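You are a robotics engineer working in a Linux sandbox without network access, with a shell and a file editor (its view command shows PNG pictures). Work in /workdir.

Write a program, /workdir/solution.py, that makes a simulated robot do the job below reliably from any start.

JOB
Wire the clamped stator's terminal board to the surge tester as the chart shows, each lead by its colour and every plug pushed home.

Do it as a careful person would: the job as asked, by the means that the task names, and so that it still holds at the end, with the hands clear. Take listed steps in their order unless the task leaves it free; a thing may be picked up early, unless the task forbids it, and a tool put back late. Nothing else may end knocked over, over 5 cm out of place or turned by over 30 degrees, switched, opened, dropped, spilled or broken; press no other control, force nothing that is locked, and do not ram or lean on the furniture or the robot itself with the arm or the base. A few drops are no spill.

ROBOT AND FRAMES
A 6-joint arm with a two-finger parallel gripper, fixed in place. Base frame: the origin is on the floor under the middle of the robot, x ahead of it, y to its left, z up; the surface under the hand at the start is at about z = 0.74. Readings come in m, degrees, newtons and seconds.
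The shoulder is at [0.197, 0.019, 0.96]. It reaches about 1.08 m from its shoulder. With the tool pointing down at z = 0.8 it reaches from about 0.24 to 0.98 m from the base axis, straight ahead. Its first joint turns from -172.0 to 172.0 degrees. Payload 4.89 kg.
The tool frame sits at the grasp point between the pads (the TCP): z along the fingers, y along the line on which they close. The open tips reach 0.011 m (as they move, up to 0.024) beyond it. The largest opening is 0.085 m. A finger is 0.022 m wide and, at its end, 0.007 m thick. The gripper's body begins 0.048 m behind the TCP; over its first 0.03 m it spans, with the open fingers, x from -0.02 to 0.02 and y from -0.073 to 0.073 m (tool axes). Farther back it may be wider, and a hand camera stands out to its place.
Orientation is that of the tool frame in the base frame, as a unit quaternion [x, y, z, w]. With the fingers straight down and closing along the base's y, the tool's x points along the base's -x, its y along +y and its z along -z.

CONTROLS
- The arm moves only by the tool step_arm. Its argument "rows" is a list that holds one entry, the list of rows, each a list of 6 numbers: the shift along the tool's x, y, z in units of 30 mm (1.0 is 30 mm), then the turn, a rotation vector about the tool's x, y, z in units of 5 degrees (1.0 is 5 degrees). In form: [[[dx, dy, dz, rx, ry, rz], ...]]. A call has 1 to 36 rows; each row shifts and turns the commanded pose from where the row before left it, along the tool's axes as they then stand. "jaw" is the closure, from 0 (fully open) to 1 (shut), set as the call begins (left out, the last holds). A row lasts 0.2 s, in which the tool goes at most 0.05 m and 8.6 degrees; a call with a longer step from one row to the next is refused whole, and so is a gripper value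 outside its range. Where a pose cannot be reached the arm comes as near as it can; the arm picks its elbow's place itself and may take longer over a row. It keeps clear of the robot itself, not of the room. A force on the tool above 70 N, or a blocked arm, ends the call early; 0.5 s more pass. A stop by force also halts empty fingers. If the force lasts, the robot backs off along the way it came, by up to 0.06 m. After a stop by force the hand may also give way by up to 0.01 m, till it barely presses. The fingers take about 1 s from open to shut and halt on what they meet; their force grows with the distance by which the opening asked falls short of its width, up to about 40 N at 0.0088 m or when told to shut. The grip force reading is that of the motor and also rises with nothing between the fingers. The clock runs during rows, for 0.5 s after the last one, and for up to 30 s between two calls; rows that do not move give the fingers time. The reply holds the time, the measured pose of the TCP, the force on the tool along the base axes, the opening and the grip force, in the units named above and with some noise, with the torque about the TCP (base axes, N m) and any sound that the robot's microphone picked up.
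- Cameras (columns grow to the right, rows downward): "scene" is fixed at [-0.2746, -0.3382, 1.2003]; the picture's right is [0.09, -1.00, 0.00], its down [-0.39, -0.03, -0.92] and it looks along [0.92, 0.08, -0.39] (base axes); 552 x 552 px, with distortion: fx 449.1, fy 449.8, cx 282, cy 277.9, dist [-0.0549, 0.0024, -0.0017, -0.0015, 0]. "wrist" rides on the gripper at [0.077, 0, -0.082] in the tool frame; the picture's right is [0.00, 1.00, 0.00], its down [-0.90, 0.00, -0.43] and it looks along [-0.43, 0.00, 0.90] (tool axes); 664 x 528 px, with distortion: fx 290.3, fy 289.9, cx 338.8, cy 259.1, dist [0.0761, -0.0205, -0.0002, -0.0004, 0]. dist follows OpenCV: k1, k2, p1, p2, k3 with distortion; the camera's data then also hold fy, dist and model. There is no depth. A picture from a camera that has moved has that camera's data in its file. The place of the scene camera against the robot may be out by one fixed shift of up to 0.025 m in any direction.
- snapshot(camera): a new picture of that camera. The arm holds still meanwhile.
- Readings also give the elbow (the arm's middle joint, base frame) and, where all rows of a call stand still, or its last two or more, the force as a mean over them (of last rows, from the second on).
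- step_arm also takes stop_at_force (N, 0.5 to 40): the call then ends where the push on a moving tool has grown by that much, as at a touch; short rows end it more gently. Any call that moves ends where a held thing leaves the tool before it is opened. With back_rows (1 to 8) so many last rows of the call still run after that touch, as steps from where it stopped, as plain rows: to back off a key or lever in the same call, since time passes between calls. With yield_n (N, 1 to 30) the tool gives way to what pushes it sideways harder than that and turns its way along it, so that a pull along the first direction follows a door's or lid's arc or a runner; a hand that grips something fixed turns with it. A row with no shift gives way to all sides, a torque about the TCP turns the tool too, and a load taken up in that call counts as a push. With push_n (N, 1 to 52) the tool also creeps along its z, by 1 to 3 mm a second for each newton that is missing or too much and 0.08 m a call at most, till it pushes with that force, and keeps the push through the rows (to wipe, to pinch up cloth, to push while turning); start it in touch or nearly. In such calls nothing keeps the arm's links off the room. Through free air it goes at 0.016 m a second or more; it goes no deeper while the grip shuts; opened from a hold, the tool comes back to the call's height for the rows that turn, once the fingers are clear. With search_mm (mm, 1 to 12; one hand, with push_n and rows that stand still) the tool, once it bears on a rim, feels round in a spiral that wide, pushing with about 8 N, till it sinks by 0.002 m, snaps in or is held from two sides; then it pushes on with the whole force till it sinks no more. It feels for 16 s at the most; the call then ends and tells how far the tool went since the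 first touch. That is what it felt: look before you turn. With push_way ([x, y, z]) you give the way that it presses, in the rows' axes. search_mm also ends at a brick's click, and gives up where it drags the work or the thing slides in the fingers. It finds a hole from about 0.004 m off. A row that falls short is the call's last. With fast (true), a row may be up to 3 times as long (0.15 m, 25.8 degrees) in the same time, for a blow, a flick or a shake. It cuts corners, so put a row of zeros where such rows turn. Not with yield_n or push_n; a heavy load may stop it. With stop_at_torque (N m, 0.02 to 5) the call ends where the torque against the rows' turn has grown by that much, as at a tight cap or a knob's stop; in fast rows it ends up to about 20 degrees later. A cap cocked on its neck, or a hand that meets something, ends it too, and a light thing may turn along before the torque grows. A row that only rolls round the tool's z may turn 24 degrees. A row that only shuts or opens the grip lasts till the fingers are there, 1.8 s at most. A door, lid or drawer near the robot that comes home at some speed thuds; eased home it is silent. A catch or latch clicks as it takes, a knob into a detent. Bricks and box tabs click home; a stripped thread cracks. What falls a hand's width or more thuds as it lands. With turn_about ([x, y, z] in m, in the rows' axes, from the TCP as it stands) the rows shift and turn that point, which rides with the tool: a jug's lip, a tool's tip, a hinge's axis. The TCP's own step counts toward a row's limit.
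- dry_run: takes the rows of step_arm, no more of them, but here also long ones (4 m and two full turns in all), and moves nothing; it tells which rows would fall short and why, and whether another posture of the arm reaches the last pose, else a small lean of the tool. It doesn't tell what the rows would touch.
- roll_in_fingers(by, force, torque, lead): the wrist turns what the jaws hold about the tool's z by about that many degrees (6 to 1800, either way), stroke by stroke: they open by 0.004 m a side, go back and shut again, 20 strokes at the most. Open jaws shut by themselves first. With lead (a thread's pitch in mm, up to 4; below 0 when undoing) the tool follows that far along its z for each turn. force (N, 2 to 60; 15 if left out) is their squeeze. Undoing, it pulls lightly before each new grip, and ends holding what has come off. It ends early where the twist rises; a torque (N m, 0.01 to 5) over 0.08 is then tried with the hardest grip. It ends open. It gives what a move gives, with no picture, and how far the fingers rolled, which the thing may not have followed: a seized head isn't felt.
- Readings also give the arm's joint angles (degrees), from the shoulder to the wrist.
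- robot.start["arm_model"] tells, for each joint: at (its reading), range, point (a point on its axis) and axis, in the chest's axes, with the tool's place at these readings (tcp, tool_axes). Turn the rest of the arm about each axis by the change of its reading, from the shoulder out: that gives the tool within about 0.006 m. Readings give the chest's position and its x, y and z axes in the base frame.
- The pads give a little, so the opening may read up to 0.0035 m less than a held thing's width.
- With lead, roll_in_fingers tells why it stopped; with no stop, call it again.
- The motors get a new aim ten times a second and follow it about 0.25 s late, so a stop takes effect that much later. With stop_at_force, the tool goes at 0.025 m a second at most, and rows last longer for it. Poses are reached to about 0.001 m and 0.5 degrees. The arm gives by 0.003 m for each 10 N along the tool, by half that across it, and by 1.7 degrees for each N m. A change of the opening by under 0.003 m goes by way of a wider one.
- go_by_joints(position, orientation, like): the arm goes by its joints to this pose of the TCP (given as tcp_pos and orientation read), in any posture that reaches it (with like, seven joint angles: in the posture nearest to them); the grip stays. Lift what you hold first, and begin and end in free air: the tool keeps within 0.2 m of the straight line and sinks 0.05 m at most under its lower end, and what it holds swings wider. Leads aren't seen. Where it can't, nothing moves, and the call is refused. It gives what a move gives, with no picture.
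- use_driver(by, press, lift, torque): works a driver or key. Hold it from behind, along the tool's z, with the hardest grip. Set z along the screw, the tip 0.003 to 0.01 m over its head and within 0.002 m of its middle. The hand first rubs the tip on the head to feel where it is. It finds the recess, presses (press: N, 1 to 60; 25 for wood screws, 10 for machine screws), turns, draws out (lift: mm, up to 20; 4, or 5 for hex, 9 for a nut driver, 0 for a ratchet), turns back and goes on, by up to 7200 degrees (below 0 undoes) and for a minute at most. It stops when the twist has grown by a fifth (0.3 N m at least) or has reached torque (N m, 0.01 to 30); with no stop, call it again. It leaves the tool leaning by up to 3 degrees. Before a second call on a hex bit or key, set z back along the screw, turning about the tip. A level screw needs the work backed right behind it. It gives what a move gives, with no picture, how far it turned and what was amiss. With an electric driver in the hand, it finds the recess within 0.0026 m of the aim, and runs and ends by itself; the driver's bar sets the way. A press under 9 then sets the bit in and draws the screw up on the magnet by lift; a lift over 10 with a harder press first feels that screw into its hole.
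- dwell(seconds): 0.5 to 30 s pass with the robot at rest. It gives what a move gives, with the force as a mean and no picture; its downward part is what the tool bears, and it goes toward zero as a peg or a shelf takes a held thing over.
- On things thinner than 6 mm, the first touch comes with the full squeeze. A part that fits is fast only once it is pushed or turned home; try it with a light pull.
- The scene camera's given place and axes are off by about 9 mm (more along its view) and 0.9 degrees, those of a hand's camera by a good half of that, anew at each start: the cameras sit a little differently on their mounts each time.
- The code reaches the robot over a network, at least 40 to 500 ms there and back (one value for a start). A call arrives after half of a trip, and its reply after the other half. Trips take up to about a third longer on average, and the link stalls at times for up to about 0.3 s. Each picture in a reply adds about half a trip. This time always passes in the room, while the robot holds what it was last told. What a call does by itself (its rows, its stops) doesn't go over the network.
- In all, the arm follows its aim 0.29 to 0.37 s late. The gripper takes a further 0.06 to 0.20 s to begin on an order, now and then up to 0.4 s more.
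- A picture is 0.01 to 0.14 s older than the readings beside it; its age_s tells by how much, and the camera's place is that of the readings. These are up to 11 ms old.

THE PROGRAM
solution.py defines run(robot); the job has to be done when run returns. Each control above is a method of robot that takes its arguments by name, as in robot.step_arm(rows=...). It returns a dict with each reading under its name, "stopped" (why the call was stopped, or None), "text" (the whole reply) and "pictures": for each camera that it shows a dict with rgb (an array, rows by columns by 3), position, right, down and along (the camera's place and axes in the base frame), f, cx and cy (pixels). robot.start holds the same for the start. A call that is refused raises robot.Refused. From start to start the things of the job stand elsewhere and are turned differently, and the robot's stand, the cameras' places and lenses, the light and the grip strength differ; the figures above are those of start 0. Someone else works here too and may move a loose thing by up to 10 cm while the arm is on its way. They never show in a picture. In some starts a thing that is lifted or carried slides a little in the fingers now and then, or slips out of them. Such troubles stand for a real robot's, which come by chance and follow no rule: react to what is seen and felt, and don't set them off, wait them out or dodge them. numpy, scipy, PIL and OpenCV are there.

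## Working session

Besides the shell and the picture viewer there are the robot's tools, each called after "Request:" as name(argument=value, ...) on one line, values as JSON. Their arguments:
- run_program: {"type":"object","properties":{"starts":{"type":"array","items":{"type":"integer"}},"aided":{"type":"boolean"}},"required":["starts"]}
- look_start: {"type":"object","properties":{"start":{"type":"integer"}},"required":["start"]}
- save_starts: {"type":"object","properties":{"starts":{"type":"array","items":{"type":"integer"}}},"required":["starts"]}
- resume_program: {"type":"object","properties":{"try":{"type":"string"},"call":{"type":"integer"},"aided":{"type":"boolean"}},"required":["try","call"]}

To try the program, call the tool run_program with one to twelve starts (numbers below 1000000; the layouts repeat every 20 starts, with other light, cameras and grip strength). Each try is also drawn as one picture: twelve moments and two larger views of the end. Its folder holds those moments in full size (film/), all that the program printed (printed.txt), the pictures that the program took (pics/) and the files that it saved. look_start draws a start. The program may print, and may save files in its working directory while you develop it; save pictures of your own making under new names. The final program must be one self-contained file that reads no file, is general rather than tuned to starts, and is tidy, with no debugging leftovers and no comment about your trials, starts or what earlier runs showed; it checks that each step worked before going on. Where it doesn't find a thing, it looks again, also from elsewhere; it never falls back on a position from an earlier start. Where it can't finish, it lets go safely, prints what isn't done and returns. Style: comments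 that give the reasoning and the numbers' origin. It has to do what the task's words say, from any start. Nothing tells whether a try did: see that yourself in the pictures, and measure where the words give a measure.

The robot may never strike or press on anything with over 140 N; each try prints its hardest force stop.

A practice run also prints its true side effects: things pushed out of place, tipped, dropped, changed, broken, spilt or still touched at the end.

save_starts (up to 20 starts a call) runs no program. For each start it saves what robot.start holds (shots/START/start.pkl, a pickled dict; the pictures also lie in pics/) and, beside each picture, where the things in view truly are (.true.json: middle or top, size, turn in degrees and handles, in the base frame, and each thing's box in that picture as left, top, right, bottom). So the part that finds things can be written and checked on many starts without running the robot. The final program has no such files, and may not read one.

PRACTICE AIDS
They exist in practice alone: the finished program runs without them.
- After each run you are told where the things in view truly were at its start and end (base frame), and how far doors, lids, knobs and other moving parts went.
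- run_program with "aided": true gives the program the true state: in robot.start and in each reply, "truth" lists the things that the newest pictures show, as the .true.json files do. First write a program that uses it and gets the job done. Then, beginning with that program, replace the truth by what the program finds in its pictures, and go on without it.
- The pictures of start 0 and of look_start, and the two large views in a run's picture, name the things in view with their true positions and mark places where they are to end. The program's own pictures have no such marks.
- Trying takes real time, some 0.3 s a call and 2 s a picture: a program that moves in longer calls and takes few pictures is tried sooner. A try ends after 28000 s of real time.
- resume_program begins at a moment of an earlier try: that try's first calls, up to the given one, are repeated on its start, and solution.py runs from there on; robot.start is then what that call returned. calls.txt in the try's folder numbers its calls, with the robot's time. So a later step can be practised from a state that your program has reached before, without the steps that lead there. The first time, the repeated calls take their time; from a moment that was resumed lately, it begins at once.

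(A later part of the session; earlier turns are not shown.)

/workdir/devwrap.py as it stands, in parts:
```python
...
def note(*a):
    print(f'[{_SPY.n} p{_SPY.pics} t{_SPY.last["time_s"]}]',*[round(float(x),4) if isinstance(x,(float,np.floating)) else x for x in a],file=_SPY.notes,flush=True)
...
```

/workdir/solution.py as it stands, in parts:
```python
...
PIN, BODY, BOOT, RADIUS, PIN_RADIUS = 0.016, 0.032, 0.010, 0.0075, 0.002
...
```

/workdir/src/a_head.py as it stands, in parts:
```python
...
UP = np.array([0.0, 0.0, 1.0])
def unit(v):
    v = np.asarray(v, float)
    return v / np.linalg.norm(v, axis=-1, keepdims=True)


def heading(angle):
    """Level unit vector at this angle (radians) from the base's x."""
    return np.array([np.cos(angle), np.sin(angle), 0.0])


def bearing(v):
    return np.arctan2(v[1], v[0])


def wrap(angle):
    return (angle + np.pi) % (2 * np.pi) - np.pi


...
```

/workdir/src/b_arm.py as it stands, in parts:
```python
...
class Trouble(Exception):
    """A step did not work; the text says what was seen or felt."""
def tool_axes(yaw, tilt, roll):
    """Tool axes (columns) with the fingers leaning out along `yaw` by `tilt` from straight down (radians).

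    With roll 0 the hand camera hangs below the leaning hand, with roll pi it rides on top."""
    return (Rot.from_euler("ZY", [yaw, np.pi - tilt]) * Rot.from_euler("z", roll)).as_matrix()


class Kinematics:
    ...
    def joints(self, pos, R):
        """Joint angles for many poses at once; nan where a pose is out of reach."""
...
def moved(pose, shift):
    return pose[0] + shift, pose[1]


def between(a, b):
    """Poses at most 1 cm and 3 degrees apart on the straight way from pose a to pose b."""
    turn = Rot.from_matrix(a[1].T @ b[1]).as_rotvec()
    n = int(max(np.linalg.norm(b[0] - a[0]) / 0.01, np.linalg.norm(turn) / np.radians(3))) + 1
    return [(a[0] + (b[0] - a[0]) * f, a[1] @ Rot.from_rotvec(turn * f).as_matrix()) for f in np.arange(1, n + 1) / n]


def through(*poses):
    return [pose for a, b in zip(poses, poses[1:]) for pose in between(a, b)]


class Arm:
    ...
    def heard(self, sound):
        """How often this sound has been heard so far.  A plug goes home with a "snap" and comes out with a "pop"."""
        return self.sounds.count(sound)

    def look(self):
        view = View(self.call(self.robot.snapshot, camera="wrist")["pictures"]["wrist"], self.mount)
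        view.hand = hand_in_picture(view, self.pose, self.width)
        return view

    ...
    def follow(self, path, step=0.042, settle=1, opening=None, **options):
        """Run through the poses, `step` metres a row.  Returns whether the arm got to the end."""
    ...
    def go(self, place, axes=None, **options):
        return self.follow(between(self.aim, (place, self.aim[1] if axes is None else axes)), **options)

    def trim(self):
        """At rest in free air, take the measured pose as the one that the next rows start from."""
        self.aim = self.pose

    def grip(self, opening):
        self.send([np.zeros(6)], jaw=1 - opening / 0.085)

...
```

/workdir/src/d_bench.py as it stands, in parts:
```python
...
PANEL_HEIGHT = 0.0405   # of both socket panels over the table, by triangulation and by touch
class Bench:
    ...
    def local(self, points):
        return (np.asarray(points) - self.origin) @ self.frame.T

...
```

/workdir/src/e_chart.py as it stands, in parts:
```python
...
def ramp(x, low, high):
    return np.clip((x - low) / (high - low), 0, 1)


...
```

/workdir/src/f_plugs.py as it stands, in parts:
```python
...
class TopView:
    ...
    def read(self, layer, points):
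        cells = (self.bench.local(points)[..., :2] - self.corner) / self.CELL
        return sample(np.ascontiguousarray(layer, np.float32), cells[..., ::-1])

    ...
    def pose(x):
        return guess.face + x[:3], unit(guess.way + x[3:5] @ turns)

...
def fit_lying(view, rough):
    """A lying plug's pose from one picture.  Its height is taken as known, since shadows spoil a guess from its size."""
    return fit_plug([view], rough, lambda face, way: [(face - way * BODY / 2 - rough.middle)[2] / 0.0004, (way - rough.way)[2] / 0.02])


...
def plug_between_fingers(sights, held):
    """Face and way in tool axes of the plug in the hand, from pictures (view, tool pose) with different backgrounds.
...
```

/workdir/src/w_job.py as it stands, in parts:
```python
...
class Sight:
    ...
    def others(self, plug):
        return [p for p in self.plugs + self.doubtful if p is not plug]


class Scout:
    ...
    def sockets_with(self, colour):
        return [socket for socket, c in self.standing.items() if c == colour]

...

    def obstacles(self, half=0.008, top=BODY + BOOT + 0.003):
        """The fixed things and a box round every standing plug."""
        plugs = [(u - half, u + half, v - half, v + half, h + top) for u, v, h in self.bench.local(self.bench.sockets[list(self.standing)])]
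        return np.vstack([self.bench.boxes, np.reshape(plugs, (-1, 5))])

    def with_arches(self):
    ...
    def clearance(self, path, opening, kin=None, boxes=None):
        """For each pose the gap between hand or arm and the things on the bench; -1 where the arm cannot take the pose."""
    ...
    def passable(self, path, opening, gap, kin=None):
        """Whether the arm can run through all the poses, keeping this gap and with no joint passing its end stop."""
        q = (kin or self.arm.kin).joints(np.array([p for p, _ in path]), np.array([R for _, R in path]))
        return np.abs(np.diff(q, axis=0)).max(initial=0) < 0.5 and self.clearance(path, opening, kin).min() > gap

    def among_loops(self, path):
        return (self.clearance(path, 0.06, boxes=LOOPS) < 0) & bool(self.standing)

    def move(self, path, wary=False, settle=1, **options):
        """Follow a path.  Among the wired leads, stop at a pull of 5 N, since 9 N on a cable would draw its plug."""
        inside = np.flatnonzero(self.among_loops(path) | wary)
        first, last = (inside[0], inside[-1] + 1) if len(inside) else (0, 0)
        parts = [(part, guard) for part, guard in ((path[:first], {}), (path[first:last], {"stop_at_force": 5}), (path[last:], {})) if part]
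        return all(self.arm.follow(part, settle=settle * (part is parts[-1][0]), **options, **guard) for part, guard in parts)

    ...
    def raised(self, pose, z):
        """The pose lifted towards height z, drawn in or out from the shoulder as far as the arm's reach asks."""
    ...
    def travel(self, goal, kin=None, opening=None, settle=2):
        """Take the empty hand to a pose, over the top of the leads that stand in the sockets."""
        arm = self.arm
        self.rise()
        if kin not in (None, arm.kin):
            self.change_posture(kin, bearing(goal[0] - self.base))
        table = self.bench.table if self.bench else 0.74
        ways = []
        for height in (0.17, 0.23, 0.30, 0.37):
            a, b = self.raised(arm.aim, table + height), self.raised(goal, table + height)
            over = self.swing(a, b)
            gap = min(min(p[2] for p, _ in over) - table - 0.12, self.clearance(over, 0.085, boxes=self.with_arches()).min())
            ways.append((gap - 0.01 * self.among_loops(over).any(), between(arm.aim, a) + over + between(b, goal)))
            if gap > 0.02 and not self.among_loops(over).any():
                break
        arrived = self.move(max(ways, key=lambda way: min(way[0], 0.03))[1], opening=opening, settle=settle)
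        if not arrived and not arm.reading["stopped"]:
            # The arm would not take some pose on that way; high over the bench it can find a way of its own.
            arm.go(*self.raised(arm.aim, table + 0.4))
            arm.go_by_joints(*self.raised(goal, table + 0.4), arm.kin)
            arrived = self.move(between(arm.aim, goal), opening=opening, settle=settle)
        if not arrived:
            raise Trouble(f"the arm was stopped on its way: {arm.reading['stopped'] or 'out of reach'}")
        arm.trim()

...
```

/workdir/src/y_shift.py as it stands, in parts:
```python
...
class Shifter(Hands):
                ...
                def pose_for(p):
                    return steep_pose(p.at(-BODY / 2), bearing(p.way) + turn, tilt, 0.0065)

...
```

```bash
cd /workdir && python3 - <<'EOF'
p='src/w_job.py'; s=open(p).read()
s=s.replace('''            ways.append((gap - 0.01 * self.among_loops(over).any(), between(arm.aim, a) + over + between(b, goal)))
            if gap > 0.02 and not self.among_loops(over).any():
                break
        arrived = self.move(max(ways, key=lambda way: min(way[0], 0.03))[1], opening=opening, settle=settle)''','''            ways.append((min(gap, 0.02) if self.among_loops(over).any() else gap, between(arm.aim, a) + over + between(b, goal)))
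            if ways[-1][0] > 0.02:
                break
        arrived = self.move(max(ways, key=lambda way: way[0])[1], opening=opening, settle=settle)''')
s=s.replace('''    def obstacles(self, half=0.008, top=BODY + BOOT + 0.003):
        """The fixed things and a box round every standing plug."""
        plugs = [(u - half, u + half, v - half, v + half, h + top) for u, v, h in self.bench.local(self.bench.sockets[list(self.standing)])]
        return np.vstack([self.bench.boxes, np.reshape(plugs, (-1, 5))])
''','''    def obstacles(self, half=0.008, top=BODY + BOOT + 0.003, but=None):
        """The fixed things and a box round every standing plug."""
        feet = self.bench.local(self.bench.sockets[[socket for socket in self.standing if socket != but]])
        return np.vstack([self.bench.boxes] + [(u - half, u + half, v - half, v + half, h + top) for u, v, h in feet])
''')
open(p,'w').write(s)
EOF
cat > src/x_hands.py <<'EOF'

# ---------------------------------------------------------------- taking a plug and pushing it home

PAD_CORNER = np.array([-0.011, 0.0, 0.024])   # the corner of a nearly shut pad that is lowest in a leaning hand
ROUND_PLUG = 0.024   # opening that clears a plug by 4.5 mm a side, too little to gather a cable in with it
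LOOK_UP = 0.05       # height over a grasp from which the plug is seen between the fingers
THICK, THIN = (0.0125, 0.0162), (0.0006, 0.0055)   # what the shut fingers read on a plug's body, and on a pin or a cable


def plug_in_hand(slant):
    """Face and way, in tool axes, of a plug taken from the table at this angle between its pin and the fingers.

    The pads' corner reaches 6.5 mm below the plug's axis, 1 mm short of the table."""
    way = np.array([np.sin(slant), 0, np.cos(slant)])
    above = np.array([np.cos(slant), 0, -np.sin(slant)])
    return PAD_CORNER + 0.0065 * above + (0.0065 * (np.tan(slant) - 1 / np.tan(slant)) / 2 + HOLD) * way, way


def grasp_pose(plug, slant):
    axes = tool_axes(bearing(plug.way), np.pi / 2 - slant + np.arcsin(plug.way[2]), np.pi)
    return plug.face - axes @ plug_in_hand(slant)[0], axes


def upright_pose(point, held, yaw):
    """The pose in which the held plug points straight down with its face at `point`, the fingers leaning out along `yaw`."""
    face, way = held
    axes = tool_axes(yaw, np.arctan2(way[0], way[2]), 0)
    axes = Rot.from_rotvec(np.cross(axes @ way, -UP)).as_matrix() @ axes
    return point - axes @ face, axes


def at_height(pose, z):
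    return np.r_[pose[0][:2], z], pose[1]


def fingers_fit(pose, opening, others):
    """Whether the fingers' ends, which are 3.5 mm thick to either side of these points, stay 1 mm off other plugs."""
    points = pose[0] + np.array([(x, s * (opening / 2 + 0.0035), z) for s in (-1, 1) for x in (-0.009, 0, 0.009)
                                 for z in (0.021, 0.012, 0.003)]) @ pose[1].T
    return all(other.gap(points).min() > 0.0045 for other in others)


class Hands(Scout):
    """Takes plugs from the table and puts them into sockets."""

    def __init__(self, robot):
        super().__init__(robot)
        self.gripped = None   # the widths that the fingers read for as long as they hold what they were closed on
        self.wary = False     # whether the lead at hand has given trouble, so that it is carried slowly

    def turning_path(self, start, goal, face, corners, kin, gap):
        """Poses that take a held plug's face through corners (u, v, h) while the hand turns over, or None."""
        roll = np.sign((kin.joints(*goal) - kin.joints(*start))[0, 5])
        if np.isnan(roll):
            return None
        a, b = (Rot.from_matrix(pose[1]).as_euler("ZYZ") for pose in (start, goal))
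        turn = np.array([wrap(b[0] - a[0]), b[1] - a[1], roll * ((roll * (b[2] - a[2])) % (2 * np.pi))])
        first, last = (self.bench.local(pose[0] + pose[1] @ face) for pose in (start, goal))
        corners = np.array([first, *corners, last])
        marks = np.r_[0, np.cumsum(np.linalg.norm(np.diff(corners, axis=0), axis=1) + 1e-6)]
        along = np.linspace(0, marks[-1], max(70, int(marks[-1] / 0.01)))
        points = self.bench.origin + np.array([np.interp(along, marks, c) for c in corners.T]).T @ self.bench.frame
        for begin, end in ((0.15, 0.85), (0.4, 1.0), (0.0, 0.5), (0.65, 1.0)):
            share = ramp((along - marks[1]) / (marks[-1] - marks[1]), begin, end)
            axes = Rot.from_euler("ZYZ", a + share[:, None] * turn).as_matrix()
            path = list(zip(points - axes @ face, axes))
            if self.passable(path, 0.015, gap, kin):
                return path
        return None

    def carry_path(self, start, held, socket, yaw, kin, gap):
        """Poses that take a held plug to above a socket and turn it upright, or None.

        The way leads over the table in front of the panels, so that the cable trails there and not over the
        sockets, and high enough to pass over the other leads."""
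        point = self.bench.sockets[socket]
        u, v, h = self.bench.local(start[0] + start[1] @ held[0])
        for high in (0.18, 0.155, 0.13) if len(self.standing) > 1 else (0.13,):
            goal = upright_pose(point + UP * (high - PANEL_HEIGHT), held, yaw)
            for lane, rise in ((-0.10, 0.06), (-0.10, 0.12), (-0.13, 0.06), (-0.05, 0.12)):
                corners = [(u, v, max(rise, h)), (min(lane, u), np.clip(v, -0.25, 0.25), high), (lane, self.bench.local(point)[1], high)]
                path = self.turning_path(start, goal, held[0], corners, kin, gap)
                if path:
                    return path
        return None

    def insertion_yaws(self, held, socket, kin):
        """The directions of the fingers with which a plug so held can go into the socket, with their gaps to other leads."""
        yaws = self.bench.yaw + np.radians(np.arange(-90, 91, 10))
        home = [upright_pose(self.bench.sockets[socket] - UP * 0.002, held, yaw) for yaw in yaws]
        boxes = self.obstacles(but=socket)
        good = self.clearance(home, ROUND_PLUG, kin, boxes) > 0.001
        for shift in (lambda axes: UP * 0.09, lambda axes: axes[:, 2] * -0.07):
            good &= self.clearance([moved(pose, shift(pose[1])) for pose in home], ROUND_PLUG, kin, boxes) > 0
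        # A standing plug's cable arches up to 7 cm over the panel.
        return yaws[good], self.clearance(home, ROUND_PLUG, kin, self.obstacles(0.02, 0.07, socket))[good]

    def plan(self, plug, others, socket, postures=None):
        """The best way to take this plug and put it in: (posture, slant, yaw at the socket), or None."""
        bench = self.bench
        mates = self.sockets_with(plug.colour)
        side = np.sign(((bench.sockets[mates[0]] if mates else plug.face) - bench.sockets[socket]) @ bench.left)
        options = []
        for kin in postures or self.arm.postures:
            for slant in np.radians([30, 35, 40, 45]):
                grasp, held = grasp_pose(plug, slant), plug_in_hand(slant)
                if (self.clearance([grasp, moved(grasp, UP * LOOK_UP)], ROUND_PLUG, kin).min() < 0.003
                        or not fingers_fit(grasp, ROUND_PLUG, others)):
                    continue
                for yaw, gap in zip(*self.insertion_yaws(held, socket, kin)):
                    roll = np.sign((kin.joints(*upright_pose(bench.sockets[socket], held, yaw)) - kin.joints(*grasp))[0, 5])
                    # The cable ends up on the side to which the hand rolls; a hand turned that way lets it fall to the front.
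                    cost = (abs(yaw - bench.yaw - roll * 0.9) + 0.8 * (roll != side) + 3 * abs(slant - np.radians(32))
                            + 25 * max(-gap, 0) + 0.4 * (kin is not self.arm.kin) + 0.3 * (kin.sense > 0))
                    options.append((cost, kin, slant, yaw))
        for _, kin, slant, yaw in sorted(options, key=lambda o: o[0])[:20]:
            if self.carry_path(grasp_pose(plug, slant), plug_in_hand(slant), socket, yaw, kin, 0.002):
                return kin, slant, yaw
        return None

    def reach(self, goal):
        """Go gently to a pose in two legs; the second makes up for what the joints' friction left over in the first."""
        arm = self.arm
        short = moved(goal, unit(arm.aim[0] - goal[0]) * 0.012)
        if arm.go(*short, step=0.02, settle=2, stop_at_force=7):
            arm.go(goal[0] + short[0] - arm.pose[0], goal[1], step=0.004, settle=2, stop_at_force=7)
        # A finger that stands on a cable stays 4 mm high, which still gives a grip.
        if arm.pose[0][2] - goal[0][2] > 0.005:
            raise Trouble("the fingers did not get down beside the plug")

    def close(self, widths):
        self.arm.grip(0)
        self.arm.trim()
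        self.gripped = widths
        note("grip", self.arm.width, self.arm.force)
        if not widths[0] < self.arm.width < widths[1]:
            self.gripped = None
            raise Trouble(f"the fingers closed to {self.arm.width * 1000:.1f} mm, not on what they were meant for alone")

    def holding(self):
        return self.gripped is not None and self.arm.width > self.gripped[0]

    def let_go(self):
        self.gripped = None
        if self.arm.width < 0.02:
            self.arm.grip(ROUND_PLUG)
        self.arm.trim()
        self.move(between(self.arm.aim, self.raised(self.arm.aim, self.arm.aim[0][2] + 0.05)), step=0.02, settle=0)

    def grip_plug(self, plug, kin, pose_for, opening=ROUND_PLUG):
        """Look at a lying plug once more from just above and close the fingers on it.  Returns the plug as gripped."""
        arm = self.arm
        self.travel(moved(pose_for(plug), UP * LOOK_UP), kin, opening=ROUND_PLUG)
        near = fit_lying(arm.look(), plug)
        note("near", near.quality, (near.face - plug.face) * 1000, near.way[2])
        if near.quality < 0.6:
            raise Trouble("the plug is not where it was seen")
        if self.clearance([pose_for(near)], opening)[0] < 0:
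            raise Trouble("there is no room for the hand at the plug")
        if opening != ROUND_PLUG:
            arm.grip(opening)
        self.reach(pose_for(near))
        self.close(THICK if opening == ROUND_PLUG else THIN)
        return near

    def carry(self, path, step=0.03, settle=2, wary=False):
        arrived = self.move(path, wary, settle, step=step) if wary else self.arm.follow(path, step, settle)
        if not self.holding():
            raise Trouble("the plug slipped out of the fingers")
        if not arrived:
            raise Trouble(f"the hand was stopped on its way: {self.arm.reading['stopped'] or 'out of reach'}")

    def connect(self, plug, sight, socket):
        """Take a plug as it lies and put it into its socket.  Returns whether there was a way to."""
        plan = self.plan(plug, sight.others(plug), socket)
        if plan:
            kin, slant, yaw = plan
            note("plan", kin.sense, np.degrees(slant), np.degrees(yaw - self.bench.yaw), self.bench.local(plug.face))
            self.deliver(self.grip_plug(plug, kin, lambda p: grasp_pose(p, slant)), socket, yaw)
        return bool(plan)

    def deliver(self, plug, socket, yaw):
        """Take the plug just gripped to its socket and push it home.  If it will not go in, it goes back to the table."""
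        arm = self.arm
        place, axes = arm.pose
        held = (plug.face - place) @ axes * [1, 0, 1], unit(plug.way @ axes * [1, 0, 1])
        path = self.carry_path(arm.aim, held, socket, yaw, arm.kin, -0.004)
        if not path:
            raise Trouble("there is no way from here to the socket")
        try:
            self.carry(path, wary=self.wary or self.among_loops(path[:1])[0])
            self.seat(held, socket, yaw)
        except Trouble:
            if self.holding():
                self.go_back(path)
            raise
        self.standing[socket] = plug.colour
        self.withdraw()

    def go_back(self, path):
        """Take the held plug back along a path to just above its start.  Returns whether nothing held it up."""
        arm = self.arm
        k = np.argmin([np.linalg.norm((p - arm.pose[0]) * [1, 1, 0.3]) + 0.1 * np.linalg.norm(R - arm.pose[1]) for p, R in path])
        back = through(arm.aim, at_height(arm.aim, max(path[k][0][2], arm.aim[0][2])), path[k])
        return arm.follow(back + [pose for pose in path[k::-1] if pose[0][2] > path[0][0][2] + 0.025], stop_at_force=12)

    def set_down(self):
        """Lower what the hand holds till it touches, so that it does not fall when the fingers open."""
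        arm = self.arm
        lowest = (arm.aim[0] + np.array([PAD_CORNER, PAD_CORNER * [-1, 1, 1]]) @ arm.aim[1].T)[:, 2].min()
        if lowest > self.bench.table + 0.005:
            arm.go(*moved(arm.aim, UP * (self.bench.table + 0.002 - lowest)), step=0.004, stop_at_force=3)

    def measure_hold(self, held):
        """The plug's place in the fingers, seen against two backgrounds."""
        arm = self.arm
        sights = [(arm.look(), arm.pose)]
        self.carry([moved(arm.aim, -0.015 * UP - 0.02 * self.bench.away)])
        sights.append((arm.look(), arm.pose))
        face, way = plug_between_fingers(sights, held)
        turn = np.arctan2(way[0], way[2]) - np.arctan2(held[1][0], held[1][2])
        slide = (face - way * HOLD - held[0] + held[1] * HOLD) @ way
        note("held", *held, np.degrees(turn), slide * 1000, face[1] * 1000)
        # The pictures may be out by 5 degrees and 2 mm; within that, the grasp itself tells more.
        if abs(turn) < np.radians(6):
            face, way = held[0] * [1, 0, 1] + [0, face[1], 0] + held[1] * slide * (abs(slide) > 0.002), held[1]
        return face, way

    def seat(self, held, socket, yaw):
        """From above its socket, push the held plug home until it snaps."""
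        arm, point = self.arm, self.bench.sockets[socket]
        above, tried = arm.aim[0][2], []
        for attempt in range(4):
            held = self.measure_hold(held)
            yaws = [y for y in self.insertion_yaws(held, socket, arm.kin)[0]
                    if self.passable(between(arm.aim, upright_pose(point + UP * 0.09, held, y)), 0.015, 0)]
            if not yaws or not 0.25 < held[1][0] < 0.75:
                raise Trouble("the plug has slid in the fingers")
            yaw = min(yaws, key=lambda y: abs(y - yaw) + sum(abs(y - t) < 0.3 for t in tried))
            tried.append(yaw)
            home = upright_pose(point, held, yaw)
            self.carry(between(arm.aim, at_height(home, arm.aim[0][2])), settle=0)
            # The hand may come down on another lead's arch, which gives way to a firmer push.
            if arm.go(*moved(home, UP * (PIN + 0.008)), step=0.02, settle=2, stop_at_force=9 + 4 * attempt):
                snaps = arm.heard("snap")
                for stroke in (2 * attempt, 2 * attempt + 1, None):
                    home = self.find_mouth(home)
                    if home and self.push_home(home, snaps):
                        return
                    if not home or stroke is None:
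                        break
                    self.rake(home, stroke)
            arm.trim()
            self.carry([moved(arm.aim, UP * 0.03)], step=0.01, settle=0)
            self.carry(between(arm.aim, at_height(arm.aim, above)), wary=True)
        raise Trouble("the plug did not go into its socket")

    def find_mouth(self, home):
        """Dab the pin on the panel till it sinks in.  Returns `home` moved to where it did, or None.

        Sliding the pin about under a push would turn the plug in the fingers.  Each dab goes to where the mouth
        most likely is: the aim is out by some 1.7 mm along the fingers and 1 mm across, now and then by more."""
        def taken(offsets):
            return ramp(np.linalg.norm(offsets[..., :2], axis=-1), 0.0016, 0.0008)

        arm, ahead = self.arm, heading(bearing(home[1][:, 2]))
        along, across = (m.ravel() * 0.0005 for m in np.mgrid[-16:17, -8:9])
        spots = along[:, None] * ahead + across[:, None] * np.cross(UP, ahead)
        belief = (1 + ((along / 0.0017) ** 2 + (across / 0.001) ** 2) / 4) ** -3
        lag = (arm.aim[0] - arm.pose[0]) * [1, 1, 0]   # what the joints' friction has left over
        for _ in range(18):
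            spot = spots[(taken(spots[:, None] - spots) @ belief).argmax()]
            over = moved(home, spot + lag + UP * (PIN + 0.004))
            arm.follow([at_height(arm.aim, over[0][2]), over, at_height(over, home[0][2] + 0.005)], step=0.003, settle=2, stop_at_force=6)
            off = arm.pose[0] - home[0]
            note("in", spot * 1000, off * 1000, arm.force)
            if not self.holding():
                return None
            # On the panel the pin leaves the plug 12.5 to 16 mm high.
            if off[2] < 0.0105:
                return moved(home, off * [1, 1, 0])
            belief *= 1 - 0.9 * taken(spots - off)
            lag += 0.5 * (spot - off) * [1, 1, 0]
        return None

    def push_home(self, home, snaps):
        """Press the plug down; returns whether there have been more snaps than `snaps`.

        The detent takes 12 to 17 N and the arm gives 3 mm for 10 N; from about 22 N on the plug slides in the fingers."""
        arm = self.arm
        for depth in (0.0065, 0.009, 0.0115):
            arm.go(*at_height(arm.aim, home[0][2] - depth), step=0.002, settle=3)
            note("home", (arm.pose[0] - home[0]) * 1000, arm.force, arm.heard("snap") - snaps)
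            if arm.force[2] > (12 if arm.heard("snap") > snaps else 21) or arm.reading["stopped"]:
                break
        return arm.heard("snap") > snaps

    def rake(self, home, stroke):
        """Draw the pin out and use it to push aside a cable that has got under the plug."""
        arm, bench = self.arm, self.bench
        # The plug's face has stopped on a 4 mm cable, so this much higher the pin's tip is 1 mm over the panel.
        centre = at_height(home, arm.pose[0][2] + 0.0142)
        arm.go(*at_height(arm.aim, centre[0][2] + 0.002), step=0.004, settle=2)
        note("rake", stroke, arm.force)
        angles = bench.yaw + np.arange(16) * np.pi / 8
        steps = np.arange(0.003, 0.064, 0.003)
        free = [np.argmax(np.r_[self.clearance([moved(centre, heading(a) * s) for s in steps], 0.015) < 0.003, True]) * 0.003 for a in angles]

        def spot(angle, distance, up=0.0):
            room = np.interp(angle, angles, free, period=2 * np.pi)
            return moved(centre, heading(angle) * min(distance, room) + UP * up)

        # Ever wider spirals take turns with straight strokes to each side.
        if stroke % 2 == 0:
            path = [spot(2 * np.pi * t, (0.02 + 0.008 * stroke) * min(t, 1)) for t in np.linspace(0, 2, 97)]
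        else:
            angle = bench.yaw + {1: np.pi, 3: 0, 5: np.pi / 2, 7: -np.pi / 2}[stroke]
            path = [spot(0, 0, 0.02), spot(angle + np.pi, 0.016, 0.02), spot(angle + np.pi, 0.016), spot(angle, 0.06)]
        arm.follow(path, step=0.008, settle=0, stop_at_force=8)
        arm.follow(through(arm.aim, moved(arm.aim, UP * 0.003), moved(centre, UP * 0.003)), step=0.008, settle=2, stop_at_force=8)

    def withdraw(self):
        """Take the push off a standing plug, open, and leave along the fingers and then upward."""
        arm = self.arm
        self.gripped = None
        arm.go(*arm.pose, settle=0)
        arm.grip(ROUND_PLUG)
        arm.trim()
        arm.go(arm.aim[0] - arm.aim[1][:, 2] * 0.06, step=0.02, stop_at_force=4)
        self.rise()

    def reach_standing(self, home, kin):
        """Set the open fingers round a plug that stands in its socket, coming along them."""
        self.travel(moved(home, home[1][:, 2] * -0.07), kin, opening=ROUND_PLUG)
        self.reach(home)
EOF
```

```text
(no output)
```

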